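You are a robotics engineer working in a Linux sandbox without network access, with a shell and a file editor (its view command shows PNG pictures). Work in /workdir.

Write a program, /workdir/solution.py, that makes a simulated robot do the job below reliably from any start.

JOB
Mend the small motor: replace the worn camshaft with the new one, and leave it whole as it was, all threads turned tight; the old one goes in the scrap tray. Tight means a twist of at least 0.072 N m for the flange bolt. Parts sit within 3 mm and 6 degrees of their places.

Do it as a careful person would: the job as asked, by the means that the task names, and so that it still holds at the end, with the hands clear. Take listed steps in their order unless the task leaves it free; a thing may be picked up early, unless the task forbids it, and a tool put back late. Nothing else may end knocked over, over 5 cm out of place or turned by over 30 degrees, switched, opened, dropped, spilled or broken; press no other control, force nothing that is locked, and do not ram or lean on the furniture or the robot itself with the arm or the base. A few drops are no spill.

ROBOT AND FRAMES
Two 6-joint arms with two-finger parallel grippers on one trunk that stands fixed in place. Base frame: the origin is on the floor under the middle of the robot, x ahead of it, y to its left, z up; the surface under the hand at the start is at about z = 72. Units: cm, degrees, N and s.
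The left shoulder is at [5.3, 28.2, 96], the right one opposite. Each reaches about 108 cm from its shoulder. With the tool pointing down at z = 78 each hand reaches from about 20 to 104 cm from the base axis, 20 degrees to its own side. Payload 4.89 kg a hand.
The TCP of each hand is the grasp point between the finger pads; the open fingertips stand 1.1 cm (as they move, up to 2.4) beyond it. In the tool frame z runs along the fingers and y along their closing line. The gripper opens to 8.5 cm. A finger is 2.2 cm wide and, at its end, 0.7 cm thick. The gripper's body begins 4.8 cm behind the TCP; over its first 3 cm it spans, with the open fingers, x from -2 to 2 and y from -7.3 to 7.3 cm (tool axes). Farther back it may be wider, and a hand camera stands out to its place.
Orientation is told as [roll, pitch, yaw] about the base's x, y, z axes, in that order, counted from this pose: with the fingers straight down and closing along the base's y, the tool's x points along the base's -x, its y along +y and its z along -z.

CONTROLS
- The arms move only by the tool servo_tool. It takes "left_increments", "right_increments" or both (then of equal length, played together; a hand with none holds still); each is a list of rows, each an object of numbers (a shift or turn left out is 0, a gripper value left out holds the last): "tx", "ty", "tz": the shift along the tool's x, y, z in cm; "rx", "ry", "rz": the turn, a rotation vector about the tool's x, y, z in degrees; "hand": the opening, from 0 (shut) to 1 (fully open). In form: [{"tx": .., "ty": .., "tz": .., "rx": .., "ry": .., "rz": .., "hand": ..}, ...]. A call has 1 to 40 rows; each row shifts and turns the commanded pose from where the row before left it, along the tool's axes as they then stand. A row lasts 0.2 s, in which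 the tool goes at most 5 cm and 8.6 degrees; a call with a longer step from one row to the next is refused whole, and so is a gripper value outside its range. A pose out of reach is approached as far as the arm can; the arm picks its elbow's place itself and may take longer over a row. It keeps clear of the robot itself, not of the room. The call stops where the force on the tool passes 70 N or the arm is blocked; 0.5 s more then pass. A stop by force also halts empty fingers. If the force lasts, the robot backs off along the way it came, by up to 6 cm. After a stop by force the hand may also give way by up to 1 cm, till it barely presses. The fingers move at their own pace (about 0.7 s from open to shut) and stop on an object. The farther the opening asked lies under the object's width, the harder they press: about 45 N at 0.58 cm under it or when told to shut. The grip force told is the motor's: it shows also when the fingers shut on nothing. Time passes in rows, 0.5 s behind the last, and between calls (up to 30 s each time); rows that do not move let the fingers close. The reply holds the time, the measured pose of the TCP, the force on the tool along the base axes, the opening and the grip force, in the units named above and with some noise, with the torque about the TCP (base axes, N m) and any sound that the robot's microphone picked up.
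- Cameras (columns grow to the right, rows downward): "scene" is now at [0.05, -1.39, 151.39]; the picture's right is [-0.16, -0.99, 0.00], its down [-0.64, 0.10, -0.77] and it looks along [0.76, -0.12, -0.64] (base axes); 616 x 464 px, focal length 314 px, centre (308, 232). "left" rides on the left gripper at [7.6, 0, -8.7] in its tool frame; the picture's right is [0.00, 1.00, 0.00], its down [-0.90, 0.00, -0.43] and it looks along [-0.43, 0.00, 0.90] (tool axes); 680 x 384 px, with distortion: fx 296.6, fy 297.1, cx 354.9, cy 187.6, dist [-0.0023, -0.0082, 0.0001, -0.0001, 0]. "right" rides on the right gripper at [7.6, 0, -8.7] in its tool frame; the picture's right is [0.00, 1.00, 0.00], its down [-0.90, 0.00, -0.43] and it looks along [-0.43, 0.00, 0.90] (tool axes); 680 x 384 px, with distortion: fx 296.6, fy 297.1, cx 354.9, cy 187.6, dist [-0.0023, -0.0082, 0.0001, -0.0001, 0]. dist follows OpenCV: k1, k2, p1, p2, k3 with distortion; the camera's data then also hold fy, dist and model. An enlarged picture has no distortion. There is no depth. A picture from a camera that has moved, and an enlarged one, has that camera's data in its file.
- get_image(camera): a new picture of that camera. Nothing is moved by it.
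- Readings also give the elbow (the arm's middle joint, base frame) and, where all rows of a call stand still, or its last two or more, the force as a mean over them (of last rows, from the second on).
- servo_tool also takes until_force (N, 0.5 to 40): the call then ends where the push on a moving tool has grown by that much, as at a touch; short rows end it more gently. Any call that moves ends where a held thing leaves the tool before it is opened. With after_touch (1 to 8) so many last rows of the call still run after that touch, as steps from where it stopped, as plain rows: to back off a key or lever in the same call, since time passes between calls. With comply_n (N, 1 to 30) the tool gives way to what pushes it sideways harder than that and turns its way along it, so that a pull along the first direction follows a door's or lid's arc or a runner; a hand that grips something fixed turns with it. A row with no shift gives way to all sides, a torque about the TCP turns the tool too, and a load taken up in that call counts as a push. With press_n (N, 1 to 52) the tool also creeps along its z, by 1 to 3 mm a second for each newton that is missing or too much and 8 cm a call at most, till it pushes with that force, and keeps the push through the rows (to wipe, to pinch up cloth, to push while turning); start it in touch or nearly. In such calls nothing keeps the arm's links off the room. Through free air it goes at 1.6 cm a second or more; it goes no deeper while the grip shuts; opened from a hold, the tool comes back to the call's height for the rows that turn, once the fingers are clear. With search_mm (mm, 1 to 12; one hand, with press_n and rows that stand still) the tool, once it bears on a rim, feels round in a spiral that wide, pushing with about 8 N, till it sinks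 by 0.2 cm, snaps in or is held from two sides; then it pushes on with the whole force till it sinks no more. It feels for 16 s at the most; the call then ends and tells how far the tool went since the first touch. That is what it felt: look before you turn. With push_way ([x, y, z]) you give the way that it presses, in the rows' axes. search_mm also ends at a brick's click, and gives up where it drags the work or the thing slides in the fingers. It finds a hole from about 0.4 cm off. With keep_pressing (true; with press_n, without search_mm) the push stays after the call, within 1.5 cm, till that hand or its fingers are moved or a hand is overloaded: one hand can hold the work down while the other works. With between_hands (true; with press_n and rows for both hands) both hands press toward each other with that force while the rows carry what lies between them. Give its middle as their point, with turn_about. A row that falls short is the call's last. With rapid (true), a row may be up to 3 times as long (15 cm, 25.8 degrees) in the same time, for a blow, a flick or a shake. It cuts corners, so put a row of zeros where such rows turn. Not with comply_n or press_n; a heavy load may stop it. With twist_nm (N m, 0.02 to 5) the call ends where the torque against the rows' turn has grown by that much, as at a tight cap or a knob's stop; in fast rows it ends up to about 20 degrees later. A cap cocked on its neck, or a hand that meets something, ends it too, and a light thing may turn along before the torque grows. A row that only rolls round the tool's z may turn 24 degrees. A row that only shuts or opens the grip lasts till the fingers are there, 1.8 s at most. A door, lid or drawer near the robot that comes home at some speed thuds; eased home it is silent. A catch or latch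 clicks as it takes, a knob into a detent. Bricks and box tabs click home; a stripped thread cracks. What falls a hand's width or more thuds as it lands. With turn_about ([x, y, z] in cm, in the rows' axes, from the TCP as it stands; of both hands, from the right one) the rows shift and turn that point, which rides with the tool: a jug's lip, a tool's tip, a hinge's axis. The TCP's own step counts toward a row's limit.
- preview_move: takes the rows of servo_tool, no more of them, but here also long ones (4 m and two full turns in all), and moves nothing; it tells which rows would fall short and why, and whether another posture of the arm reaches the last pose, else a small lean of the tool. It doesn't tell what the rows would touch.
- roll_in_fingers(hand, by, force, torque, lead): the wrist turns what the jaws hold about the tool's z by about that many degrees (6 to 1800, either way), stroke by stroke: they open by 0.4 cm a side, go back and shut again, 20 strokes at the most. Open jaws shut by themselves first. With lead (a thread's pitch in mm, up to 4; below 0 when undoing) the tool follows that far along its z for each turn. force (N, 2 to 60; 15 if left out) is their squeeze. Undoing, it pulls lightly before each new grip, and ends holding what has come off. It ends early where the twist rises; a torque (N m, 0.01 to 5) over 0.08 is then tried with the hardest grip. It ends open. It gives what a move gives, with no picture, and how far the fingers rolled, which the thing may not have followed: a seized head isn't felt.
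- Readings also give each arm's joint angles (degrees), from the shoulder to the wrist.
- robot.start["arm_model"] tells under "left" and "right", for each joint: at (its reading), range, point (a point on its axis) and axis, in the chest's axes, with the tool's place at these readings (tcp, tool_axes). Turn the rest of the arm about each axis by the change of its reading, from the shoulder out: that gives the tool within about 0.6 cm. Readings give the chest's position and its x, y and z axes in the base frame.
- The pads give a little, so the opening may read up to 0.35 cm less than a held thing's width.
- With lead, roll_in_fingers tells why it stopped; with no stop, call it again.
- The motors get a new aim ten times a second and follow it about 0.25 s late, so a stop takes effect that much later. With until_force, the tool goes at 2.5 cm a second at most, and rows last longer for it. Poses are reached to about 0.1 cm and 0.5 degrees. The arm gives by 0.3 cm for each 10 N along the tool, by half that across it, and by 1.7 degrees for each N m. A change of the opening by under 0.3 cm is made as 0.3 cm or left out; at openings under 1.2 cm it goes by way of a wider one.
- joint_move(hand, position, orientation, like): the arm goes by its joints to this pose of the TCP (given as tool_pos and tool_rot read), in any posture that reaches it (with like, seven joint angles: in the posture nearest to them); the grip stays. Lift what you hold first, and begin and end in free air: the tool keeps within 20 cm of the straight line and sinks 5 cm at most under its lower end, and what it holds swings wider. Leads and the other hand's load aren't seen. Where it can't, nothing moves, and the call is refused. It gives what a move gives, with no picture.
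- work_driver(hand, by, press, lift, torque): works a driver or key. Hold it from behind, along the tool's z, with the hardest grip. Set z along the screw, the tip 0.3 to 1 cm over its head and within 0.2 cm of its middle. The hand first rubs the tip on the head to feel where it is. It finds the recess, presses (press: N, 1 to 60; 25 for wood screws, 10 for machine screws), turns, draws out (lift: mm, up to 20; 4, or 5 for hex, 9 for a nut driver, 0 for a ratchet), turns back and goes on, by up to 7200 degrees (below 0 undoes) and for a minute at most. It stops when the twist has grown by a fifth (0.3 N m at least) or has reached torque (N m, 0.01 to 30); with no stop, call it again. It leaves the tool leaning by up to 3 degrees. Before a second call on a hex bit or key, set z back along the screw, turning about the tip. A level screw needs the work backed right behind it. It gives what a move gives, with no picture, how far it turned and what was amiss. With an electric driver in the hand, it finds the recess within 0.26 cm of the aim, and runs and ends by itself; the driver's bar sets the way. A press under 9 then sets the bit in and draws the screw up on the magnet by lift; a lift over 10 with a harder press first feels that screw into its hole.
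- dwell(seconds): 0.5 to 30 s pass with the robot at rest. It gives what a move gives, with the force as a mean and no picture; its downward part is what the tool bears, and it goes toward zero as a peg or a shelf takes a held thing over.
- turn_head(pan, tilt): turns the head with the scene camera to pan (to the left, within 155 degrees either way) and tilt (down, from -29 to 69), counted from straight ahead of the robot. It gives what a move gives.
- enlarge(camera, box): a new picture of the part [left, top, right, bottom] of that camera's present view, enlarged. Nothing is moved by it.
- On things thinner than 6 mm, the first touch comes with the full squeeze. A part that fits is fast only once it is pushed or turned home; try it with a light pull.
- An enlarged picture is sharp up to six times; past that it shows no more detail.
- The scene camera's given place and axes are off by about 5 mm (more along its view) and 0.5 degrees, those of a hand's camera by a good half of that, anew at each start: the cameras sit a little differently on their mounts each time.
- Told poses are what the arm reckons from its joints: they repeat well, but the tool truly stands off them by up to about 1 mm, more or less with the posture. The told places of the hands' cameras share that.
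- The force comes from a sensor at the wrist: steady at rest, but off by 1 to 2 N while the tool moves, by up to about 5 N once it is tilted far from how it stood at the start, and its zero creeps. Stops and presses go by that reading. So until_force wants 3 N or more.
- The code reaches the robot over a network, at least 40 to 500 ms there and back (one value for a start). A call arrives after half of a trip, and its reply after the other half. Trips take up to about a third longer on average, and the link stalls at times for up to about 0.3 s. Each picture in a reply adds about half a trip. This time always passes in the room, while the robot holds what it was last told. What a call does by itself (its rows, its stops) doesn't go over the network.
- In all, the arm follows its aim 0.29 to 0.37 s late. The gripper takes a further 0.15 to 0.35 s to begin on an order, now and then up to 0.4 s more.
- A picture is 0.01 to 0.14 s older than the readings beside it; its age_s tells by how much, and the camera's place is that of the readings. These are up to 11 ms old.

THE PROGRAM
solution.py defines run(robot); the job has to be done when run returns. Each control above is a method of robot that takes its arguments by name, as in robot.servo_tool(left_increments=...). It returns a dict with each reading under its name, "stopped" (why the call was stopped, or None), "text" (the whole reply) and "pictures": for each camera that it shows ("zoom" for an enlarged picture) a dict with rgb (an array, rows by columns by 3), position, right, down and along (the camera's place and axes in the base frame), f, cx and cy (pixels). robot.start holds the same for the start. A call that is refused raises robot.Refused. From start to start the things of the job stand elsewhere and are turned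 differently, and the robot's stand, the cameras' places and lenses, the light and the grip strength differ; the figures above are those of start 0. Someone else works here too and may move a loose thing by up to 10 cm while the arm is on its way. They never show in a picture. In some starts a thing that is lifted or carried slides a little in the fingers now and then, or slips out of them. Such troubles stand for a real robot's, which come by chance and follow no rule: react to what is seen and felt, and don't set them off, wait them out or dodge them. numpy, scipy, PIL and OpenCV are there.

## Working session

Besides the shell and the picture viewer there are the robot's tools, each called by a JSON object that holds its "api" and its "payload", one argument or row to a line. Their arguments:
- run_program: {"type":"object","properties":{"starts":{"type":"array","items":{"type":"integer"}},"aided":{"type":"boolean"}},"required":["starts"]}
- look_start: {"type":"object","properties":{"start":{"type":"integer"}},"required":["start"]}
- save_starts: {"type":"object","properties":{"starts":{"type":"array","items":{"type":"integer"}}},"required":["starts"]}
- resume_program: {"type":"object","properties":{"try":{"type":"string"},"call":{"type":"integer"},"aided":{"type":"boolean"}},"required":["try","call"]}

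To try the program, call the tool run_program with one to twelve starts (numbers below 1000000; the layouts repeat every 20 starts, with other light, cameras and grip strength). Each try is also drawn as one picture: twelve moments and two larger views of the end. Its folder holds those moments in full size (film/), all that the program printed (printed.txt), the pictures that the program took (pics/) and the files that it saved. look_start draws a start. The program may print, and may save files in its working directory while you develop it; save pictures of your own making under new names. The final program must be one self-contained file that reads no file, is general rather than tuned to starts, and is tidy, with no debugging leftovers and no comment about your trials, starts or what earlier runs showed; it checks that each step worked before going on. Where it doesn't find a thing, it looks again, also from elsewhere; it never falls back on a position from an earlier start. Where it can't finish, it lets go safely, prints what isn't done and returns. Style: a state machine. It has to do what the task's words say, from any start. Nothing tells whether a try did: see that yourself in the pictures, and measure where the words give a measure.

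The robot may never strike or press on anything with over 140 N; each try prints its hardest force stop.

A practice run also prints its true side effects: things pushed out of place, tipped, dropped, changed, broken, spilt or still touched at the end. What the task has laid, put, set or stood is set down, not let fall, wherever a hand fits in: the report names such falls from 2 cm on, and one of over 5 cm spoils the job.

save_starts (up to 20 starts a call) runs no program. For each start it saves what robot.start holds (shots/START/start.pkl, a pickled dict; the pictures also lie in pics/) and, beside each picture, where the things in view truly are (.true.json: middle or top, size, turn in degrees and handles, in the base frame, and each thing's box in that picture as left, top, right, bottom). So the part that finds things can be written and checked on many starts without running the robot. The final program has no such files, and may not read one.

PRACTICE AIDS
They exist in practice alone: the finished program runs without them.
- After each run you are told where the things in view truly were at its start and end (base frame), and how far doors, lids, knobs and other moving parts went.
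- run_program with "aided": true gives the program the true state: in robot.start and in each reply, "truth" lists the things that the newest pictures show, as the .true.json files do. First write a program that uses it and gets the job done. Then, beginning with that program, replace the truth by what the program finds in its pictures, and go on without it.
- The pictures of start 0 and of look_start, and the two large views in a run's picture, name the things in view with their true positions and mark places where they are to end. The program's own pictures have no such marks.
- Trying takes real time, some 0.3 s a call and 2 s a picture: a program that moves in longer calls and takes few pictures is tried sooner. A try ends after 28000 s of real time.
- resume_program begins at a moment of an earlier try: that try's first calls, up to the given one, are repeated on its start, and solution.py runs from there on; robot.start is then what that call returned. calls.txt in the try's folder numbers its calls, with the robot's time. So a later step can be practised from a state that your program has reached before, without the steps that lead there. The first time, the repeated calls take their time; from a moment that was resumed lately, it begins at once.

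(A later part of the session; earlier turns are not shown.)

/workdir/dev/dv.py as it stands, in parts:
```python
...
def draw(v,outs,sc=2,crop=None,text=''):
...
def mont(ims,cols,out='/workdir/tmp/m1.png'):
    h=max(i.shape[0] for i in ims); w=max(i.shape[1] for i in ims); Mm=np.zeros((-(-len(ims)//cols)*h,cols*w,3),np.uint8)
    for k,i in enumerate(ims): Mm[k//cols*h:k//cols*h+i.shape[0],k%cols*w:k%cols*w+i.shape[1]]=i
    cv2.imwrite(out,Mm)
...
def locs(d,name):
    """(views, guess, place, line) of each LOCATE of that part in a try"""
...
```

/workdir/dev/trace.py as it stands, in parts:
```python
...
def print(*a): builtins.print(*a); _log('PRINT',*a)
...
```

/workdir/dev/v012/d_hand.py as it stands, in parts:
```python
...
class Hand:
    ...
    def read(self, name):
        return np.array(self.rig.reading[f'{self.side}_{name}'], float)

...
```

{"api": "run_program", "payload": {
  "starts": [20,21,22,23,24,25,26,27,28,29,35,39],
  "aided": true
}}

```text
start 20: the program ran to its end; ended at 787 s after 385 calls; force stops 0; side effects: cc cam worn was dropped, not set down; picture: runs/013_start20/film.png
truly, at the start (base frame, cm): new camshaft middle [75.5, -17.5, 78.7], turned 10.0 degrees; side cover middle [80.4, 5.0, 87.4], turned -90.0 degrees; flange bolt middle [72.8, 12.6, 86.1], turned -90.0 degrees; flange bolt middle [76.5, -4.1, 86.1], turned -90.0 degrees; flange bolt middle [86.1, 14.1, 86.1], turned -90.0 degrees; scrap tray top [91.5, -23.2, 73.9], turned -90.0 degrees; small motor middle [81.5, 2.4, 82.7], turned -90.0 degrees; scrap tray middle [91.5, -23.2, 75.1], turned -90.0 degrees; wire brush middle [84.0, -40.0, 74.0], turned -6.0 degrees
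truly, at the end (base frame, cm): new camshaft middle [75.5, -17.5, 78.7], turned -1.0 degrees; thrust collar middle [58.5, 0.3, 72.3], turned -170.0 degrees; side cover middle [82.8, 28.7, 76.1], turned -93.0 degrees; flange bolt middle [75.7, 36.7, 75.9], turned -58.0 degrees; flange bolt middle [78.6, 19.8, 75.9], turned -96.0 degrees; flange bolt middle [90.3, 25.1, 75.9], turned 128.0 degrees; flange bolt middle [89.0, 37.4, 75.9], turned -92.0 degrees; worn camshaft middle [81.2, -14.3, 76.1], turned 62.0 degrees; scrap tray top [91.9, -23.3, 73.9], turned -91.0 degrees; small motor middle [81.5, 2.4, 82.7], turned -90.0 degrees; spanner middle [102.2, 49.9, 77.8], turned 178.0 degrees; 12 mm tee wrench middle [102.8, 53.2, 78.2], turned -92.0 degrees; engine board middle [86.5, 3.0, 74.4], turned -90.0 degrees; spanner middle [100.8, 51.9, 74.7], turned -13.0 degrees; tool basket middle [102.2, 53.9, 76.2], turned -90.0 degrees; spanner middle [101.8, 52.3, 72.8], turned -2.0 degrees

start 21: the program ran to its end; ended at 820 s after 390 calls; force stops 0; side effects: none; picture: runs/013_start21/film.png
truly, at the start (base frame, cm): new camshaft middle [65.5, -12.5, 78.7], turned 10.0 degrees; side cover middle [70.4, 10.0, 87.4], turned -90.0 degrees; flange bolt middle [62.8, 17.6, 86.1], turned -90.0 degrees; flange bolt middle [66.5, 0.9, 86.1], turned -90.0 degrees; flange bolt middle [78.0, 6.8, 86.1], turned -90.0 degrees; flange bolt middle [76.1, 19.1, 86.1], turned -90.0 degrees; scrap tray top [81.5, -18.2, 73.9], turned -90.0 degrees; small motor middle [71.5, 7.4, 82.7], turned -90.0 degrees; scrap tray middle [81.5, -18.2, 75.1], turned -90.0 degrees; wire brush middle [74.0, -35.0, 74.0], turned -6.0 degrees; engine board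 middle [76.5, 8.0, 74.4], turned -90.0 degrees
truly, at the end (base frame, cm): new camshaft middle [67.1, -4.8, 78.3], turned 37.0 degrees; thrust collar middle [50.3, 3.2, 72.3], turned -167.0 degrees; side cover middle [69.3, 42.1, 75.3], turned 103.0 degrees; flange bolt middle [63.5, 32.9, 76.0], turned 166.0 degrees; flange bolt middle [63.4, 49.9, 74.5], turned -65.0 degrees; flange bolt middle [77.5, 57.4, 72.7], turned -37.0 degrees; flange bolt middle [71.9, 32.5, 74.2], turned 54.0 degrees; worn camshaft middle [69.1, 6.2, 82.9], turned 78.0 degrees; scrap tray top [81.5, -18.2, 73.9], turned -90.0 degrees; 12 mm tee wrench middle [92.8, 58.2, 78.2], turned -92.0 degrees; spanner middle [92.2, 54.9, 77.8], turned 178.0 degrees; pliers middle [92.3, 54.4, 73.8], turned 2.0 degrees; spanner middle [90.8, 56.9, 74.7], turned -13.0 degrees; tool basket middle [92.2, 58.9, 76.2], turned -90.0 degrees; small screwdriver middle [92.1, 62.8, 74.3], turned 1.0 degrees; small motor middle [71.5, 7.4, 82.7], turned -90.0 degrees

start 22: the program ran to its end; ended at 915 s after 414 calls; force stops 0; side effects: cc cam worn was dropped, not set down; picture: runs/013_start22/film.png
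truly, at the start (base frame, cm): new camshaft middle [70.5, -17.5, 78.7], turned 10.0 degrees; side cover middle [75.4, 5.0, 87.4], turned -90.0 degrees; flange bolt middle [67.8, 12.6, 86.1], turned -90.0 degrees; flange bolt middle [71.5, -4.1, 86.1], turned -90.0 degrees; flange bolt middle [83.0, 1.8, 86.1], turned -90.0 degrees; flange bolt middle [81.1, 14.1, 86.1], turned -90.0 degrees; scrap tray top [86.5, -23.2, 73.9], turned -90.0 degrees; small motor middle [76.5, 2.4, 82.7], turned -90.0 degrees
truly, at the end (base frame, cm): new camshaft middle [74.1, 1.1, 82.9], turned 82.0 degrees; thrust collar middle [54.2, -1.5, 72.3], turned -166.0 degrees; side cover middle [76.9, 21.7, 81.6], turned -93.0 degrees; flange bolt middle [69.6, 26.9, 75.4], turned 108.0 degrees; flange bolt middle [72.8, 14.1, 86.5], turned 35.0 degrees; flange bolt middle [84.4, 18.6, 83.2], turned -112.0 degrees; flange bolt middle [82.9, 28.1, 75.4], turned 35.0 degrees; worn camshaft middle [72.5, -6.8, 76.1], turned 102.0 degrees; scrap tray top [86.5, -23.2, 73.9], turned -90.0 degrees; small motor middle [76.5, 2.4, 82.7], turned -90.0 degrees; engine board middle [81.5, 3.0, 74.4], turned -90.0 degrees; spanner middle [97.2, 49.9, 77.8], turned 178.0 degrees; 12 mm tee wrench middle [97.8, 53.2, 78.2], turned -92.0 degrees; pliers middle [97.3, 49.4, 73.8], turned 2.0 degrees; wire brush middle [79.0, -40.0, 74.0], turned -6.0 degrees; tool basket middle [97.2, 53.9, 76.2], turned -90.0 degrees

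start 23: the program ran to its end; ended at 759 s after 391 calls; force stops 0; side effects: cc cam worn was dropped, not set down; picture: runs/013_start23/film.png
truly, at the start (base frame, cm): new camshaft middle [70.5, -17.5, 78.7], turned 10.0 degrees; side cover middle [75.4, 5.0, 87.4], turned -90.0 degrees; flange bolt middle [67.8, 12.6, 86.1], turned -90.0 degrees; flange bolt middle [71.5, -4.1, 86.1], turned -90.0 degrees; flange bolt middle [81.1, 14.1, 86.1], turned -90.0 degrees; scrap tray top [86.5, -23.2, 73.9], turned -90.0 degrees
truly, at the end (base frame, cm): new camshaft middle [71.2, -16.8, 79.2], turned -13.0 degrees; thrust collar middle [54.6, -2.3, 72.3], turned -167.0 degrees; side cover middle [73.3, 35.5, 75.3], turned 117.0 degrees; flange bolt middle [69.9, 25.2, 76.0], turned 86.0 degrees; flange bolt middle [65.7, 41.9, 74.5], turned 73.0 degrees; flange bolt middle [78.6, 41.8, 74.5], turned -152.0 degrees; flange bolt middle [80.8, 27.0, 74.2], turned 6.0 degrees; worn camshaft middle [76.4, -16.2, 76.1], turned -7.0 degrees; scrap tray top [86.8, -23.3, 73.9], turned -91.0 degrees; 12 mm tee wrench middle [97.8, 53.2, 78.2], turned -92.0 degrees; spanner middle [97.2, 49.9, 77.8], turned 178.0 degrees; pliers middle [97.3, 49.4, 73.8], turned 2.0 degrees; small motor middle [76.5, 2.4, 82.7], turned -90.0 degrees; tool basket middle [97.2, 53.9, 76.2], turned -90.0 degrees; small screwdriver middle [97.1, 57.8, 74.3], turned 1.0 degrees; spanner middle [96.8, 52.3, 72.8], turned -2.0 degrees

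start 24: the program ran to its end; ended at 779 s after 389 calls; force stops 0; side effects: cc cam worn was dropped, not set down; picture: runs/013_start24/film.png
truly, at the start (base frame, cm): new camshaft middle [70.5, -17.5, 78.7], turned 10.0 degrees; side cover middle [75.4, 5.0, 87.4], turned -90.0 degrees; flange bolt middle [67.8, 12.6, 86.1], turned -90.0 degrees; flange bolt middle [71.5, -4.1, 86.1], turned -90.0 degrees; flange bolt middle [83.0, 1.8, 86.1], turned -90.0 degrees; flange bolt middle [81.1, 14.1, 86.1], turned -90.0 degrees; scrap tray top [86.5, -23.2, 73.9], turned -90.0 degrees; small motor middle [76.5, 2.4, 82.7], turned -90.0 degrees; scrap tray middle [86.5, -23.2, 75.1], turned -90.0 degrees; wire brush middle [79.0, -40.0, 74.0], turned -6.0 degrees; engine board middle [81.5, 3.0, 74.4], turned -90.0 degrees
truly, at the end (base frame, cm): new camshaft middle [74.1, 1.2, 82.9], turned 78.0 degrees; thrust collar middle [53.0, -1.9, 72.3], turned -167.0 degrees; side cover middle [75.6, 12.6, 88.3], turned -95.0 degrees; flange bolt middle [68.6, 18.5, 82.3], turned -172.0 degrees; flange bolt middle [71.1, 5.1, 92.7], turned 34.0 degrees; flange bolt middle [83.0, 8.9, 89.4], turned -16.0 degrees; flange bolt middle [82.0, 18.6, 81.8], turned 137.0 degrees; worn camshaft middle [80.3, -23.2, 78.7], turned 1.0 degrees; scrap tray top [86.5, -23.2, 73.9], turned -90.0 degrees; small motor middle [76.5, 2.4, 82.7], turned -90.0 degrees; engine board middle [81.5, 3.0, 74.4], turned -90.0 degrees; wire brush middle [79.0, -40.0, 74.0], turned -6.0 degrees; camshaft leaflet middle [114.5, -0.3, 85.3], turned -75.0 degrees

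start 25: the program ran to its end; ended at 3166 s after 1577 calls; force stops 0; side effects: cc cam worn was dropped, not set down; picture: runs/013_start25/film.png
truly, at the start (base frame, cm): new camshaft middle [70.5, -17.5, 78.7], turned 10.0 degrees; side cover middle [75.4, 5.0, 87.4], turned -90.0 degrees; flange bolt middle [67.8, 12.6, 86.1], turned -90.0 degrees; flange bolt middle [71.5, -4.1, 86.1], turned -90.0 degrees; flange bolt middle [81.1, 14.1, 86.1], turned -90.0 degrees; scrap tray top [86.5, -23.2, 73.9], turned -90.0 degrees; small motor middle [76.5, 2.4, 82.7], turned -90.0 degrees; engine board middle [81.5, 3.0, 74.4], turned -90.0 degrees
truly, at the end (base frame, cm): new camshaft middle [72.8, -10.0, 76.1], turned 38.0 degrees; thrust collar middle [55.0, -2.2, 72.3], turned -166.0 degrees; side cover middle [77.4, 24.8, 76.1], turned -89.0 degrees; flange bolt middle [69.7, 32.3, 75.9], turned 76.0 degrees; flange bolt middle [73.7, 17.7, 76.9], turned -8.0 degrees; flange bolt middle [85.1, 21.7, 75.9], turned -44.0 degrees; flange bolt middle [82.9, 34.1, 75.9], turned -104.0 degrees; worn camshaft middle [80.2, -23.3, 78.7], turned 1.0 degrees; scrap tray top [86.5, -23.2, 73.9], turned -90.0 degrees; small motor middle [76.5, 2.6, 82.7], turned -90.0 degrees; engine board middle [81.5, 3.0, 74.4], turned -90.0 degrees; spanner middle [97.2, 49.9, 77.8], turned 178.0 degrees; 12 mm tee wrench middle [97.8, 53.2, 78.2], turned -92.0 degrees; pliers middle [97.3, 49.4, 73.8], turned 2.0 degrees; spanner middle [95.8, 51.9, 74.7], turned -13.0 degrees; tool basket middle [97.2, 53.9, 76.2], turned -90.0 degrees

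start 26: the program ran to its end; ended at 806 s after 390 calls; force stops 0; side effects: cc cam worn was dropped, not set down; picture: runs/013_start26/film.png
truly, at the start (base frame, cm): new camshaft middle [70.5, -17.5, 78.7], turned 10.0 degrees; side cover middle [75.4, 5.0, 87.4], turned -90.0 degrees; flange bolt middle [67.8, 12.7, 86.1], turned -90.0 degrees; flange bolt middle [71.5, -4.1, 86.1], turned -90.0 degrees; flange bolt middle [83.0, 1.8, 86.1], turned -90.0 degrees; flange bolt middle [81.1, 14.1, 86.1], turned -90.0 degrees; scrap tray top [86.5, -23.2, 73.9], turned -90.0 degrees; small motor middle [76.5, 2.4, 82.7], turned -90.0 degrees
truly, at the end (base frame, cm): new camshaft middle [70.5, -17.5, 78.7], turned 11.0 degrees; thrust collar middle [54.5, -1.3, 72.3], turned -167.0 degrees; side cover middle [71.1, 36.0, 75.3], turned 123.0 degrees; flange bolt middle [68.6, 19.1, 74.2], turned 18.0 degrees; flange bolt middle [63.0, 41.4, 74.5], turned -121.0 degrees; flange bolt middle [75.7, 42.7, 74.5], turned -27.0 degrees; worn camshaft middle [74.1, 1.2, 82.9], turned 84.0 degrees; scrap tray top [86.5, -23.2, 73.9], turned -90.0 degrees; 12 mm tee wrench middle [97.7, 53.2, 78.2], turned -92.0 degrees; spanner middle [97.2, 50.0, 77.8], turned 178.0 degrees; pliers middle [97.3, 49.4, 73.8], turned 2.0 degrees; spanner middle [95.8, 51.9, 74.7], turned -13.0 degrees; small motor middle [76.5, 2.5, 82.7], turned -90.0 degrees; small screwdriver middle [97.1, 57.8, 74.3], turned 1.0 degrees; tool basket middle [97.2, 53.9, 76.2], turned -90.0 degrees; extension bar middle [83.2, 65.3, 72.9], turned -90.0 degrees

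start 27: the program ran to its end; ended at 756 s after 398 calls; force stops 0; side effects: cc cam worn was dropped, not set down; picture: runs/013_start27/film.png
truly, at the start (base frame, cm): new camshaft middle [70.5, -17.5, 78.7], turned 10.0 degrees; side cover middle [75.4, 5.0, 87.4], turned -90.0 degrees; flange bolt middle [67.8, 12.6, 86.1], turned -90.0 degrees; flange bolt middle [71.5, -4.1, 86.1], turned -90.0 degrees; flange bolt middle [81.1, 14.1, 86.1], turned -90.0 degrees; scrap tray top [86.5, -23.2, 73.9], turned -90.0 degrees; small motor middle [76.5, 2.4, 82.7], turned -90.0 degrees; engine board middle [81.5, 3.0, 74.4], turned -90.0 degrees
truly, at the end (base frame, cm): new camshaft middle [73.5, -0.3, 82.2], turned 63.0 degrees; thrust collar middle [53.9, -1.7, 72.3], turned -167.0 degrees; side cover middle [74.7, 23.5, 79.8], turned -97.0 degrees; flange bolt middle [68.0, 31.1, 75.8], turned -81.0 degrees; flange bolt middle [69.8, 15.3, 82.2], turned -144.0 degrees; flange bolt middle [79.8, 32.0, 75.7], turned 80.0 degrees; flange bolt middle [81.4, 31.0, 75.8], turned 25.0 degrees; worn camshaft middle [81.1, -23.3, 78.7], turned -6.0 degrees; scrap tray top [86.5, -23.2, 73.9], turned -90.0 degrees; small motor middle [76.5, 2.4, 82.7], turned -90.0 degrees; engine board middle [81.5, 3.0, 74.4], turned -90.0 degrees; spanner middle [97.2, 49.9, 77.8], turned 178.0 degrees; 12 mm tee wrench middle [97.8, 53.2, 78.2], turned -92.0 degrees; pliers middle [97.3, 49.4, 73.8], turned 2.0 degrees; spanner middle [95.8, 51.9, 74.7], turned -13.0 degrees; wire brush middle [79.0, -40.0, 74.0], turned -6.0 degrees

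start 28: the program ran to its end; ended at 810 s after 396 calls; force stops 0; side effects: cc cam worn was dropped, not set down; picture: runs/013_start28/film.png
truly, at the start (base frame, cm): new camshaft middle [70.5, -17.5, 78.7], turned 10.0 degrees; side cover middle [75.4, 5.0, 87.4], turned -90.0 degrees; flange bolt middle [67.8, 12.6, 86.1], turned -90.0 degrees; flange bolt middle [71.5, -4.1, 86.1], turned -90.0 degrees; flange bolt middle [83.0, 1.8, 86.1], turned -90.0 degrees; flange bolt middle [81.1, 14.1, 86.1], turned -90.0 degrees; scrap tray top [86.5, -23.2, 73.9], turned -90.0 degrees; small motor middle [76.5, 2.4, 82.7], turned -90.0 degrees
truly, at the end (base frame, cm): new camshaft middle [70.5, -17.6, 78.7], turned 10.0 degrees; thrust collar middle [52.4, -2.4, 72.3], turned -167.0 degrees; side cover middle [77.7, 32.9, 75.3], turned 95.0 degrees; flange bolt middle [70.6, 24.6, 76.0], turned -38.0 degrees; flange bolt middle [75.5, 60.1, 72.7], turned 169.0 degrees; flange bolt middle [91.3, 44.8, 72.7], turned 67.0 degrees; flange bolt middle [84.1, 24.4, 76.0], turned -97.0 degrees; worn camshaft middle [75.4, -0.3, 82.2], turned 83.0 degrees; scrap tray top [86.5, -23.2, 73.9], turned -90.0 degrees; 12 mm tee wrench middle [97.8, 53.2, 78.2], turned -92.0 degrees; spanner middle [97.2, 49.9, 77.8], turned 178.0 degrees; pliers middle [97.3, 49.4, 73.8], turned 2.0 degrees; spanner middle [95.8, 51.9, 74.7], turned -13.0 degrees; small motor middle [76.5, 2.4, 82.7], turned -90.0 degrees; tool basket middle [97.2, 53.9, 76.2], turned -90.0 degrees; small screwdriver middle [97.1, 57.8, 74.3], turned 1.0 degrees

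start 29: the program ran to its end; ended at 754 s after 380 calls; force stops 0; side effects: cc cam worn was dropped, not set down; picture: runs/013_start29/film.png
truly, at the start (base frame, cm): new camshaft middle [70.5, -17.5, 78.7], turned 10.0 degrees; side cover middle [75.4, 5.0, 87.4], turned -90.0 degrees; flange bolt middle [67.8, 12.6, 86.1], turned -90.0 degrees; flange bolt middle [71.5, -4.1, 86.1], turned -90.0 degrees; flange bolt middle [83.0, 1.8, 86.1], turned -90.0 degrees; flange bolt middle [81.1, 14.1, 86.1], turned -90.0 degrees; scrap tray top [86.5, -23.2, 73.9], turned -90.0 degrees; wire brush middle [79.0, -40.0, 74.0], turned -6.0 degrees; small motor middle [76.5, 2.4, 82.7], turned -90.0 degrees; scrap tray middle [86.5, -23.2, 75.1], turned -90.0 degrees; scrubbing brush middle [88.7, -53.0, 76.2], turned 5.0 degrees
truly, at the end (base frame, cm): new camshaft middle [79.2, -11.5, 76.9], turned 60.0 degrees; thrust collar middle [54.0, -1.7, 72.3], turned -166.0 degrees; side cover middle [73.5, 38.8, 75.2], turned 100.0 degrees; flange bolt middle [68.1, 47.1, 74.5], turned -9.0 degrees; flange bolt middle [80.4, 43.3, 74.5], turned -126.0 degrees; flange bolt middle [88.5, 28.9, 74.2], turned 22.0 degrees; worn camshaft middle [72.0, -11.4, 76.1], turned 86.0 degrees; scrap tray top [86.5, -23.2, 73.9], turned -90.0 degrees; 12 mm tee wrench middle [97.8, 53.2, 78.2], turned -92.0 degrees; spanner middle [97.2, 49.9, 77.8], turned 178.0 degrees; pliers middle [97.3, 49.4, 73.8], turned 2.0 degrees; spanner middle [95.8, 51.9, 74.7], turned -13.0 degrees; small screwdriver middle [97.1, 57.8, 74.3], turned 1.0 degrees; tool basket middle [97.2, 53.9, 76.2], turned -90.0 degrees; extension bar middle [83.2, 65.3, 72.9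], turned -90.0 degrees; spanner middle [102.3, 48.0, 72.8], turned 2.0 degrees

start 35: the program ran to its end; ended at 3247 s after 1587 calls; force stops 0; side effects: none; picture: runs/013_start35/film.png
truly, at the start (base frame, cm): new camshaft middle [70.5, -22.5, 78.7], turned 10.0 degrees; side cover middle [75.4, 0.0, 87.4], turned -90.0 degrees; flange bolt middle [67.8, 7.7, 86.1], turned -90.0 degrees; flange bolt middle [71.5, -9.1, 86.1], turned -90.0 degrees; flange bolt middle [83.0, -3.2, 86.1], turned -90.0 degrees; flange bolt middle [81.1, 9.1, 86.1], turned -90.0 degrees; scrap tray top [86.5, -28.2, 73.9], turned -90.0 degrees; small motor middle [76.5, -2.6, 82.7], turned -90.0 degrees; wire brush middle [79.0, -45.0, 74.0], turned -6.0 degrees; scrap tray middle [86.5, -28.2, 75.1], turned -90.0 degrees; scrubbing brush middle [88.7, -58.0, 76.2], turned 5.0 degrees; engine board middle [81.5, -2.0, 74.4], turned -90.0 degrees
truly, at the end (base frame, cm):

start 39: the program ran to its end; ended at 792 s after 398 calls; force stops 0; side effects: cc cam worn was dropped, not set down; picture: runs/013_start39/film.png
truly, at the start (base frame, cm): new camshaft middle [65.5, -22.5, 78.7], turned 10.0 degrees; side cover middle [70.4, 0.0, 87.4], turned -90.0 degrees; flange bolt middle [62.8, 7.6, 86.1], turned -90.0 degrees; flange bolt middle [66.5, -9.1, 86.1], turned -90.0 degrees; flange bolt middle [78.0, -3.2, 86.1], turned -90.0 degrees; flange bolt middle [76.1, 9.1, 86.1], turned -90.0 degrees; scrap tray top [81.5, -28.2, 73.9], turned -90.0 degrees; small motor middle [71.5, -2.6, 82.7], turned -90.0 degrees; engine board middle [76.5, -2.0, 74.4], turned -90.0 degrees
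truly, at the end (base frame, cm): new camshaft middle [66.4, -17.0, 78.3], turned 20.0 degrees; thrust collar middle [49.5, -6.0, 72.3], turned -168.0 degrees; side cover middle [72.0, 16.8, 81.6], turned -92.0 degrees; flange bolt middle [64.6, 21.9, 75.4], turned 68.0 degrees; flange bolt middle [67.9, 9.3, 86.6], turned 171.0 degrees; flange bolt middle [79.5, 13.8, 83.2], turned -166.0 degrees; flange bolt middle [77.9, 23.3, 75.4], turned -74.0 degrees; worn camshaft middle [71.9, -15.7, 76.1], turned 3.0 degrees; scrap tray top [81.5, -28.2, 73.9], turned -90.0 degrees; small motor middle [71.5, -2.6, 82.7], turned -90.0 degrees; engine board middle [76.5, -2.0, 74.4], turned -90.0 degrees; spanner middle [92.2, 44.9, 77.8], turned 178.0 degrees; 12 mm tee wrench middle [92.8, 48.2, 78.2], turned -92.0 degrees; pliers middle [92.3, 44.4, 73.8], turned 2.0 degrees; wire brush middle [74.0, -45.0, 74.0], turned -6.0 degrees; camshaft leaflet middle [109.0, 3.1, 85.3], turned -98.0 degrees
```

```bash
cd /workdir; for s in 25 35; do echo "--- $s"; grep "TROUBLE\|PRINT" runs/013_start$s/log.txt | cut -d']' -f2- | cut -c1-150| uniq -c | head; grep -v '^\[[0-9]*\]    ' runs/013_start$s/log.txt | head -24 | cut -c1-150; done; grep -h DROPPED runs/013_start*/log.txt | cut -d']' -f2- | sort -k2,2 -s | cut -c1-110
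```

```text
--- 25
      1  TROUBLE the cover slipped out of the fingers
     63  TROUBLE the cover does not come up
      1  TROUBLE the cover slipped out of the fingers
      1  TROUBLE the worn camshaft slipped out of the fingers
      1  TROUBLE the new camshaft slipped out of the fingers
      1  TROUBLE the cover slipped out of the fingers
[0] == SURVEY
[0] == WITHDRAW
[6] SEARCH survey [75.6 6 87.6 0] d [0.6 6 0 0] score 0.62 
[9] SEARCH survey [75.9 5.85 87.6 0] d [0.3 -0.15 0 0] score 0.65 
[11] SEARCH survey [86.1 -22.95 76.7 -4] d [10.2 -28.8 0 -4] score 0.94 
[11] SEARCH survey [69.9 -16.95 79.83 0] d [-6 -22.8 0 0] score 0.69 
[11] clutter [0]
[11] clutter [0]
[11] clutter [0.01]
[11] clutter [0]
[11] clutter [0]
[11] clutter [0.01]
[11] clutter [0]
[11] clutter [0]
[11] == CALIBRATE
[33] calibrate_mount [0.03 -0.01 0.5 0.04 -0.06 -0.15] [75.34 6.02 87.62 -0.14] [0.67]
[62] calibrate_mount [0.23 -0.23 -0.43 -0.19 -0.01 -0.11] [75.33 6.09 87.63 0.05] [0.66]
[62] == UNDO_BOLT
[78] LOCATE bolt [82.98 1.87 88.55 -29.81] d [-0.03 0.01 -0.08 -29.81] score 0.72 err[-0.02 0.07 -0 0.19] tilt 0 0.6s
[186] == UNDO_BOLT
[198] LOCATE bolt [67.83 12.73 88.5 -30.05] d [0.05 -0 -0.12 -30.05] score 0.72 err[0.03 0.13 -0.05 -0.05] tilt 0 0.6s
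[308] == UNDO_BOLT
[323] LOCATE bolt [71.54 -3.99 88.57 -29.04] d [-0.02 0.04 -0.06 -29.04] score 0.74 err[0.04 0.11 0.02 0.96] tilt 0 0.7s
[427] == UNDO_BOLT
--- 35
      1  TROUBLE the collar slipped out of the fingers
      1  TROUBLE something is in the way round the collar
      2  TROUBLE the fingers have missed the collar
     10  TROUBLE something is in the way round the collar
      1  TROUBLE the fingers have missed the collar
      2  TROUBLE something is in the way round the collar
      1  TROUBLE the fingers have missed the collar
      3  TROUBLE something is in the way round the collar
      4  TROUBLE the fingers have missed the collar
     17  TROUBLE something is in the way round the collar
[0] == SURVEY
[0] == WITHDRAW
[6] SEARCH survey [75.9 0 87.6 0] d [0.9 0 0 0] score 0.65 
[10] SEARCH survey [75.9 0 87.6 0] d [0 0 0 0] score 0.69 
[12] SEARCH survey [87.3 -29.4 76.7 0] d [11.4 -29.4 0 0] score 0.94 
[12] SEARCH survey [70.2 -23.1 79.83 0] d [-5.7 -23.1 0 0] score 0.72 
[12] clutter [0]
[12] clutter [0]
[12] clutter [0.01]
[12] clutter [0]
[12] clutter [0]
[12] clutter [0]
[12] clutter [0]
[12] clutter [0]
[12] == CALIBRATE
[34] calibrate_mount [-0.07 -0.2 -0.17 0.09 0.09 -0.13] [75.26 1.03 87.6 0.29] [0.64]
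[64] calibrate_mount [0.06 -0.22 -0.77 -0.11 0.26 -0.17] [75.3 1 87.59 -0.09] [0.66]
[64] == UNDO_BOLT
[80] LOCATE bolt [82.95 -3.25 88.51 -31.69] d [-0.02 -0.01 -0.08 -31.69] score 0.73 err[-0.05 -0.05 -0.04 -1.69] tilt 0 0.6s
[184] == UNDO_BOLT
[196] LOCATE bolt [67.77 7.63 88.55 -29.98] d [0.01 -0.04 -0.04 -29.98] score 0.74 err[-0.03 -0.07 -0 0.02] tilt 0 0.6s
[300] == UNDO_BOLT
[312] LOCATE bolt [71.52 -9.08 88.49 -28.88] d [0.02 0.03 -0.1 -28.88] score 0.74 err[0.02 0.02 -0.06 1.12] tilt 0 0.6s
[421] == UNDO_BOLT
 DROPPED cover d 41 hand [2.6 23.7 -8.3] ('side', '[2.5 22.8 -11.5]', -93.0, 0) ('flan', '[-4.6 30.8 -11.7]', 
 DROPPED cover d 33 hand [1 8.6 10] ('side', '[-1.1 31.1 -12.3]', 103.0, 172) ('flan', '[-6.9 21.9 -11.6]', 16
 DROPPED cover d 27 hand [0.9 14 9.9] ('side', '[1.6 15.8 -6]', -93.0, 41) ('flan', '[-5.7 21 -12.2]', 108.0, 
 DROPPED cover d 39 hand [0.2 1.5 10] ('side', '[-2 29.4 -12.3]', 117.0, 172) ('flan', '[-5.4 19.1 -11.6]', 86
 DROPPED cover d 39 hand [-0.1 1.4 10] ('side', '[0.3 6.7 0.7]', -95.0, 38) ('flan', '[-6.7 12.6 -5.3]', -172.
 DROPPED cover d 22 hand [1.9 18.7 10] ('side', '[2.1 18.5 -11.5]', -89.0, 0) ('flan', '[-5.6 26 -11.7]', 76.0
 DROPPED cover d 34 hand [0.4 7.1 10] ('side', '[-4.2 30 -12.3]', 123.0, 171) ('flan', '[-6.7 13.1 -13.4]', 18
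 DROPPED cover d 24 hand [1.1 17.4 9.9] ('side', '[-0.6 17.5 -7.8]', -97.0, 25) ('flan', '[-7.3 25.1 -11.8]', 
 DROPPED cover d 35 hand [-0 5.2 10] ('side', '[2.3 26.9 -12.3]', 95.0, 172) ('flan', '[-4.8 18.6 -11.6]', -38
 DROPPED cover d 30 hand [0.3 10.4 9.9] ('side', '[-1.9 32.9 -12.4]', 100.0, 169) ('flan', '[3.1 28.1 -13.4]',
 DROPPED cover d 31 hand [0.9 8.9 9.9]
 DROPPED cover d 27 hand [1.4 13.9 9.9] ('side', '[1.6 15.8 -6]', -92.0, 41) ('flan', '[-5.8 20.9 -12.2]', 68.
 DROPPED new cam d 8 hand [-5.2 -23.5 2.7] ('new ', '[-4.8 -23.5 -8.8]', -1.0, 0)
 DROPPED new cam d 19 hand [-3.1 -14.8 7.4] ('new ', '[-3.2 -15.8 -9.3]', 37.0, 0)
 DROPPED new cam d 34 hand [-1.2 -4.8 4.9] ('new ', '[-1.1 -4.8 -4.7]', 82.0, 0)
 DROPPED new cam d 11 hand [-5.2 -23.3 6.3] ('new ', '[-4.1 -22.8 -8.4]', -13.0, 14)
 DROPPED new cam d 32 hand [-1.1 -4.8 7.3] ('new ', '[-1.2 -4.8 -4.7]', 78.0, 1)
 DROPPED new cam d 27 hand [-1.8 -8 7.4] ('new ', '[-2.5 -16.3 -11.5]', 38.0, 63)
 DROPPED new cam d 8 hand [-4.7 -23.5 2.5] ('new ', '[-4.8 -23.5 -8.9]', 11.0, 0)
 DROPPED new cam d 29 hand [-1.4 -6.3 7.5] ('new ', '[-1.8 -6.3 -5.4]', 63.0, 32)
 DROPPED new cam d 10 hand [-4.8 -23.5 6.3] ('new ', '[-4.9 -23.5 -8.8]', 10.0, 0)
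 DROPPED new cam d 27 hand [-1.9 -8 7.3] ('new ', '[3.8 -17.4 -10.7]', 60.0, 128)
 DROPPED new cam d 11 hand [-4.8 -23.5 6.3]
 DROPPED new cam d 19 hand [-3.5 -16.6 7.3] ('new ', '[-3.9 -18 -9.3]', 20.0, 0)
 DROPPED worn d 23 hand [2.8 -20.6 7.2] ('worn', '[0.7 -21.1 -10.7]', 28.0, 52)
 DROPPED worn d 7 hand [-1.2 -4.8 6.3] ('worn', '[-1.2 -4.8 -4.7]', 78.0, 1)
 DROPPED worn d 21 hand [2.1 -17.1 7.4] ('worn', '[-2.8 -12.8 -11.5]', 102.0, 63)
 DROPPED worn d 23 hand [3 -20.6 7.3] ('worn', '[0.9 -22.4 -10.9]', 6.0, 53)
 DROPPED worn d 34 hand [4.9 -29 7.2] ('worn', '[4.8 -29.2 -8.9]', 1.0, 0)
 DROPPED worn d 34 hand [5 -29.5 7.3] ('worn', '[4.9 -29.7 -8.9]', 1.0, 0)
 DROPPED worn d 8 hand [-1.2 -4.7 7.1] ('worn', '[-1.2 -4.8 -4.8]', 84.0, 0)
 DROPPED worn d 35 hand [6 -29.6 6.5] ('worn', '[5.7 -29.4 -8.9]', -6.0, 0)
 DROPPED worn d 10 hand [-0.3 -8.3 7.3] ('worn', '[0 -6.2 -5.4]', 83.0, 32)
 DROPPED worn d 16 hand [1 -13.6 7.3] ('worn', '[-2.9 -17 -11.5]', 88.0, 63)
 DROPPED worn d 7 hand [-1.2 -4.8 6.3] ('worn', '[-1.2 -4.8 -4.7]', 77.0, 0)
 DROPPED worn d 16 hand [1 -13.6 7.3] ('worn', '[1.6 -16.6 -11.5]', 3.0, 63)
```

```bash
cd /workdir && for s in 25 35; do echo "--- $s"; grep -v 'look<\|move<travel\|send_home\|settle' runs/013_start$s/log.txt | grep -m1 -B7 -A16 "TROUBLE" | cut -c1-190; done; cat > tmp/t1.py <<'EOF'
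exec(open('dev/dv.py').read())
ims=[]
vs,g,p,l=list(locs('013_start25','cover'))[1]; ims+=[draw(v,[],sc=0.9) for v in vs]
L=[x for x in locs('013_start35','collar')]
for vs,g,p,l in L[1:4]: print(l)
vs,g,p,l=[x for x in L[1:] if float(x[3].split('score')[1].split()[0])>.45][0]; ims+=[draw(v,[],sc=0.9) for v in vs]
mont(ims,2)
EOF
python3 tmp/t1.py
```

```text
--- 25
[556]    l _inject<new 2 [75.39 6.14 91.11] [11.8 0.3 -0.1] F [0.6 -0.2 -0.2] T 0.02 gap 5.76  
[556] SEARCH take [75.34 6.09 87.65 -0.04] d [0 0 0 0] score 0.57 
[559]    l _inject<new 8 [75.34 6.08 88.23] [11.9 -0.2 -0.1] F [0.2 0.2 0] T 0.0 gap 5.76 {'until_force': 5} 
[562]    l _inject<new 6 [75.33 6.1 87.74] [11.8 -0.2 -0.1] F [0.4 0.6 -0.6] T 0.0 gap 5.76 {'until_force': 3} 
[564]    l _inject<new 1 [75.33 6.09 87.76] [11.8 -0.1 -0.1] F [0.3 0.2 -0.3] T 0.01 gap 4.72  
[567]    l _inject<new 13 [75.31 6.1 90.74] [11.8 0.3 -0] F [-0.1 -0.3 -6.4] T 0.0 gap 4.72 {'until_force': 15} 
[569]    l _inject<new 8 [75.33 6.12 95.37] [11.8 -0.2 0.2] F [-0.5 0 -0.6] T -0.01 gap 0.04  stopped in row 6 (left hand): the held thing left the tool
[569] TROUBLE the cover slipped out of the fingers
[573]    l _inject<new 1 [75.32 6.12 95.38] [11.8 -0.3 0.3] F [-0.5 0.1 -0.3] T -0.02 gap 5.76  
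[573] == REMOVE_COVER
[577]    l _inject<new 13 [75.34 6.12 96.16] [-67.4 -0.2 0.1] F [0.3 -0.2 -1.3] T 0.0 gap 8.48  
[578]    l _inject<new 2 [75.34 6.11 96.16] [-67.4 -0.2 0.1] F [0.5 -0.1 -1] T -0.01 gap 8.48  
[582]    l _inject<new 16 [75.38 6.13 96.18] [32.4 -0 -0.1] F [0.1 0.4 -0.4] T 0.01 gap 8.48  
[584]    l _inject<new 2 [75.38 6.13 96.18] [32.4 -0 -0.1] F [-0.1 0.7 -0.7] T 0.0 gap 8.48  
[584] LOCATE cover [75.35 6.11 87.65 -0.3] d [0.02 0.03 0.02 -0.34] score 0.64 err[0.05 0.11 0.05 -0.3] tilt 0 1.5s
[588]    l _inject<new 6 [75.37 6.13 96.18] [11.8 -0.1 -0.1] F [-0.1 0.6 -1.1] T -0.01 gap 5.76  
[590]    l _inject<new 6 [75.27 6.15 91.02] [11.5 0.3 0.1] F [1.3 0.2 -0.3] T 0.0 gap 5.76  
[591]    l _inject<new 1 [75.4 6.06 91.03] [11.5 -0.2 0.1] F [0.5 0.3 0.2] T -0.01 gap 5.76  
[592]    l _inject<new 2 [75.39 6.07 91.04] [11.5 -0.2 -0] F [0.7 0.4 -0.1] T -0.01 gap 5.76  
[592] SEARCH take [75.35 6.11 87.65 -0.3] d [0 0 0 0] score 0.57 
[595]    l _inject<new 7 [75.36 6.19 88.26] [11.9 0.2 0.1] F [0.1 0 -0.1] T 0.02 gap 5.76 {'until_force': 5} 
[597]    l _inject<new 7 [75.34 6.09 87.76] [11.9 0.2 0.1] F [-0.6 -0.6 -0.2] T 0.0 gap 5.76 {'until_force': 3} 
[600]    l _inject<new 1 [75.34 6.08 87.76] [11.9 0.1 0.1] F [-0.9 -0.4 -0.2] T -0.06 gap 4.72  
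[602]    l _inject<new 13 [75.35 6.1 88.54] [11.9 0.2 0.1] F [-0.6 0.5 -7.5] T -0.03 gap 4.72 {'until_force': 15} stopped in row 7 (left hand): force
--- 35
[632] SEARCH take [74.07 -3.77 85.21 75.81] d [0.03 0 0 0] score 0.59 
[634]    r _inject<new 3 [74.04 -3.79 85.03] [75.8 0.1 -0.1] F [-0.1 0.5 0.4] T 0.01 gap 3.58 {'until_force': 5} 
[636]    r _inject<new 7 [74.06 -3.77 84.58] [75.8 0 -0.3] F [0.1 0.9 -0.3] T 0.01 gap 3.58 {'until_force': 3} 
[638]    r _inject<new 1 [74.04 -3.77 84.59] [75.8 0 0.2] F [-0.2 0.5 0.1] T 0.02 gap 2.37  
[641]    r _inject<new 13 [74.01 -3.8 87.52] [75.8 0 0.2] F [0.2 0.9 -0.8] T -0.01 gap 2.37 {'until_force': 15} 
[644]    r _inject<new 7 [73.99 -3.69 93.14] [75.8 0 0.2] F [0.5 0.4 -0.9] T 0.0 gap 2.37  
[647]    r _inject<new 13 [56.8 -7.6 93] [7.5 0 -0.1] F [0.5 0 -0.1] T 0.02 gap 0.0  heard: thud, thud | stopped in row 11 (right hand): the held thing left the tool
[647] TROUBLE the collar slipped out of the fingers
[651]    r _inject<new 1 [56.79 -7.59 93.02] [7.6 -0 0.1] F [0 0.4 0.2] T 0.01 gap 3.58  
[651] == REMOVE_COLLAR
[654]    r _inject<new 9 [75.22 0.96 96.13] [-27.9 -0.1 -0] F [0.1 0.5 0] T 0.0 gap 8.51  
[655]    r _inject<new 2 [75.21 0.95 96.12] [-27.8 -0.1 -0] F [-0.3 0 -0.3] T -0.01 gap 8.51  
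[659]    r _inject<new 16 [75.29 1.08 96.15] [72.7 0.1 -0] F [0.4 0.5 -0.2] T 0.02 gap 8.51  
[661]    r _inject<new 2 [75.29 1.08 96.15] [72.6 0.1 -0] F [0 0.7 -0.1] T 0.02 gap 8.51  
[661] LOCATE open case [75.25 1.03 87.57 0.2] d [-0 0.01 -0 -0.03] score 0.80  1.2s
[666]    r _inject<new 16 [56.83 -7.65 92.92] [-28.3 0.2 -0.1] F [0.5 0.8 -0.4] T 0.01 gap 3.68  
[669]    r _inject<new 8 [56.75 -7.58 78.25] [-28.3 0 -0] F [0.2 0.7 0.1] T 0.02 gap 3.68  
[670]    r _inject<new 2 [56.74 -7.58 78.25] [-28.3 -0.3 0.1] F [-0.1 0.7 0.3] T 0.02 gap 3.68  
[675]    r _inject<new 16 [56.73 -7.58 78.34] [71.5 0.1 0.2] F [-0.4 0.2 -0.2] T 0.0 gap 3.68  
[676]    r _inject<new 2 [56.73 -7.58 78.34] [71.4 0.1 0.2] F [0.1 0.4 -0.3] T 0.0 gap 3.68  
[676] LOCATE collar [57.19 -8.84 74.65 0.23] d [0.41 -1.25 1.32 0] score 0.02  0.2s
[681]    r _inject<new 16 [54.9 -8.02 77.71] [-27.9 -0 -0.2] F [0.6 0.8 0.2] T 0.0 gap 3.68  
[683]    r _inject<new 2 [54.91 -8.02 77.71] [-27.9 -0 -0.2] F [0.6 0.7 0.4] T 0.0 gap 3.68  
[687]    r _inject<new 16 [54.86 -8 77.61] [71.6 0.2 0.2] F [0.2 0.6 0] T 0.01 gap 3.68  
[676] LOCATE collar [57.19 -8.84 74.65 0.23] d [0.41 -1.25 1.32 0] score 0.02  0.2s
[688] LOCATE collar [53.81 -9.15 73.01 0] d [-1.09 -1.15 0.41 0] score 0.02  0.2s
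[703] LOCATE collar [74.5 -1.98 84.42 76.11] d [0.44 1.81 -0.87 0] score 0.25  0.3s
```

View /workdir/tmp/m1.png

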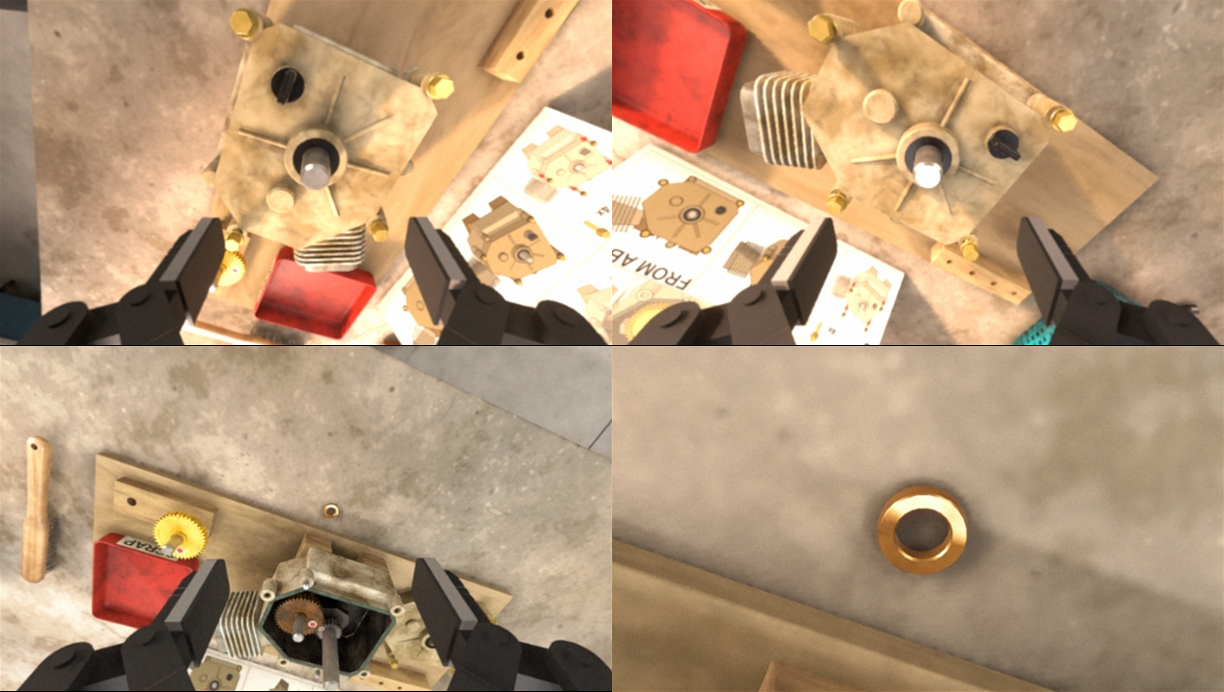

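```bash
cd /workdir && grep "until_force': 15" runs/013_start25/log.txt | sed -n '2,7p;125,130p' | cut -c1-170; grep -A1 "hardest\|LOCATE cover" runs/013_start25/log.txt | tail -3 | cut -c1-170; echo; awk '/LOCATE collar/{n++} n>=5 && n<=8' runs/013_start35/log.txt | cut -c1-190 | head -32
```

```text
[602]    l _inject<new 13 [75.35 6.1 88.54] [11.9 0.2 0.1] F [-0.6 0.5 -7.5] T -0.03 gap 4.72 {'until_force': 15} stopped in row 7 (left hand): force
[604]    l _inject<new 4 [75.38 6.08 87.75] [11.9 0.2 0.1] F [-0.9 0.4 -4.2] T 0.0 gap 4.72 {'until_force': 15} 
[637]    l _inject<new 13 [75.39 6.12 88.41] [12.1 -0.3 0] F [0 -0.3 -5.9] T -0.02 gap 4.72 {'until_force': 15} stopped in row 8 (left hand): force
[638]    l _inject<new 3 [75.34 6.15 87.7] [12.1 -0.3 0] F [0.9 -3.8 -4.5] T 0.03 gap 4.72 {'until_force': 15} 
[672]    l _inject<new 13 [75.35 6.13 88.52] [11.9 -0.4 -0.2] F [-0.4 0.3 -9] T -0.04 gap 4.72 {'until_force': 15} stopped in row 8 (left hand): force
[674]    l _inject<new 4 [75.32 6.12 87.88] [11.9 -0.4 -0.3] F [0.7 -3.2 -4.3] T 0.0 gap 4.72 {'until_force': 15} 
[2752]    l _inject<new 3 [75.28 6.29 87.82] [11.8 -0.2 -0] F [1.5 -4.4 -3.7] T -0.02 gap 4.72 {'until_force': 15} 
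[2785]    l _inject<new 13 [75.25 6.27 88.39] [12 0 -0.2] F [0.6 -1 -4.9] T -0.01 gap 4.72 {'until_force': 15} stopped in row 8 (left hand): force
[2787]    l _inject<new 3 [75.22 6.28 87.83] [12 -0.2 -0.2] F [-0.6 -3.7 -4.1] T 0.0 gap 4.72 {'until_force': 15} 
[2821]    l _inject<new 13 [75.32 6.24 89.3] [11.9 -0.2 -0.2] F [0.1 -1.9 -1.2] T -0.07 gap 1.96 {'until_force': 15} stopped in row 8 (left hand): the held thing left the
[2855]    l _inject<new 13 [75.33 6.29 90.62] [11.7 0.2 0] F [-0.8 -0.2 -7] T -0.02 gap 4.72 {'until_force': 15} 
[2918]    r _inject<new 13 [74.09 1.33 87.41] [75.8 0.1 -0] F [-0.1 -1.1 -1.5] T -0.01 gap 2.36 {'until_force': 15} 
--
[3123] LOCATE cover [77.62 28.42 76.34 0.01] d [0.02 0.07 0.04 0.01] score 0.78 err[0.02 0.02 0.04 0.01] tilt 0 1.5s
[3127]    l _inject<new 8 [77.61 28.38 84.78] [11.9 0 -0.2] F [-0.4 0.3 -1.4] T -0.02 gap 5.72  

[710] LOCATE collar [62.75 -3.28 72.21 0.23] d [0.68 0.24 -1.11 -0] score 0.90  0.1s
[713]    r _inject<new 10 [62.76 -3.26 93.08] [-26.7 -0.1 -0] F [0.1 0.6 -0.1] T 0.01 gap 3.55  
[715]    r _inject<new 2 [62.74 -3.27 92.99] [-26.7 -0.1 -0] F [-0.3 0.3 0] T 0.01 gap 3.55  
[719]    r _inject<new 16 [62.75 -3.26 92.99] [73.1 0.1 0.1] F [0.1 0.8 0.1] T 0.02 gap 3.55  
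[721]    r _inject<new 2 [62.75 -3.27 93] [73 0.1 -0] F [0.4 0.9 0.2] T 0.01 gap 3.55  
[721] LOCATE collar [62.63 -3.39 72.49 0.23] d [-0.12 -0.11 0.28 -0] score 0.92  0.2s
[724]    r _inject<new 10 [62.65 -3.35 92.99] [19.3 0.1 -0.2] F [0.1 0 0] T 0.0 gap 3.55  
[728]    r _inject<new 13 [62.55 -3.31 73.53] [19.4 0 -0] F [0.5 0.6 -0.5] T 0.0 gap 3.55  
[729]    r _inject<new 1 [62.66 -3.42 73.49] [19.4 0 -0] F [0.3 1.1 -0.5] T -0.01 gap 3.55  
[730]    r _inject<new 2 [62.66 -3.42 73.49] [19.4 0 -0] F [0.2 0.9 -0.7] T -0.01 gap 3.55  
[730] SEARCH take [62.63 -3.35 72.49 19.3] d [0 0.04 0 0] score 0.91 
[733]    r _inject<new 4 [62.55 -3.44 72.57] [19.4 0 -0] F [-0.1 1 0.8] T 0.0 gap 3.55 {'until_force': 5} stopped in row 4 (right hand): force
[733] TROUBLE something is in the way round the collar
[735] == REMOVE_COLLAR
[738]    r _inject<new 9 [62.63 -3.43 92.96] [19.4 0 -0] F [0.1 0.4 -0.8] T -0.01 gap 3.55  
[741]    r _inject<new 9 [75.3 1.08 96.01] [-28 0.2 0.1] F [0.1 0.8 0] T 0.01 gap 8.51  
[742]    r _inject<new 2 [75.28 1.07 95.99] [-28 0.1 0.2] F [-0.1 0.7 -0.2] T 0.02 gap 8.51  
[747]    r _inject<new 16 [75.3 1.05 96.09] [72.6 -0.1 0.3] F [0.3 0.8 -0.7] T 0.0 gap 8.51  
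[748]    r _inject<new 2 [75.3 1.05 96.1] [72.5 -0.2 0.2] F [-0.3 0.5 -0.4] T 0.0 gap 8.51  
[748] LOCATE open case [75.25 1.02 87.59 0.21] d [-0 -0.01 0.02 0.01] score 0.81  1.2s
[754]    r _inject<new 16 [62.64 -3.43 92.9] [-26.6 0 -0.4] F [0.5 0.1 -0.1] T 0.0 gap 3.55  
[755]    r _inject<new 2 [62.65 -3.42 92.9] [-26.6 -0 -0.3] F [0.3 0.2 -0.3] T -0.01 gap 3.55  
[760]    r _inject<new 16 [62.66 -3.46 93.04] [72.8 -0 0.3] F [-0.1 1.1 0.2] T 0.03 gap 3.55  
[761]    r _inject<new 2 [62.66 -3.46 93.04] [72.7 -0 0.3] F [0.3 1.3 0.1] T 0.03 gap 3.55  
[761] LOCATE collar [62.6 -3.38 72.52 19.3] d [-0.02 0.01 0.03 -0] score 0.93  0.2s
[764]    r _inject<new 10 [62.59 -3.4 93] [19.3 0.2 0.1] F [0.3 -0.2 0] T 0.03 gap 3.55  
[768]    r _inject<new 13 [62.61 -3.37 73.5] [19.3 0.2 -0.3] F [-0.1 0.5 0.3] T 0.01 gap 3.55  
[769]    r _inject<new 2 [62.62 -3.37 73.53] [19.3 0.2 -0.3] F [0.4 0.6 0.4] T -0.01 gap 3.55  
[769] SEARCH take [62.6 -3.34 72.52 19.2] d [0 0.04 0 0] score 0.94 
[772]    r _inject<new 4 [62.64 -3.35 72.52] [19.4 -0.1 -0.4] F [-1.3 0.3 3.5] T 0.04 gap 3.55 {'until_force': 5} 
[773]    r _inject<new 9 [62.69 -3.33 72.52] [19.3 -0 -0.5] F [-0.5 1.1 0.9] T 0.02 gap 3.55 {'until_force': 3} stopped in row 4 (right hand): force
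[774]    r _inject<new 1 [62.6 -3.44 72.6] [19.3 -0.1 0.4] F [0 1.3 2.3] T 0.04 gap 3.55  
```

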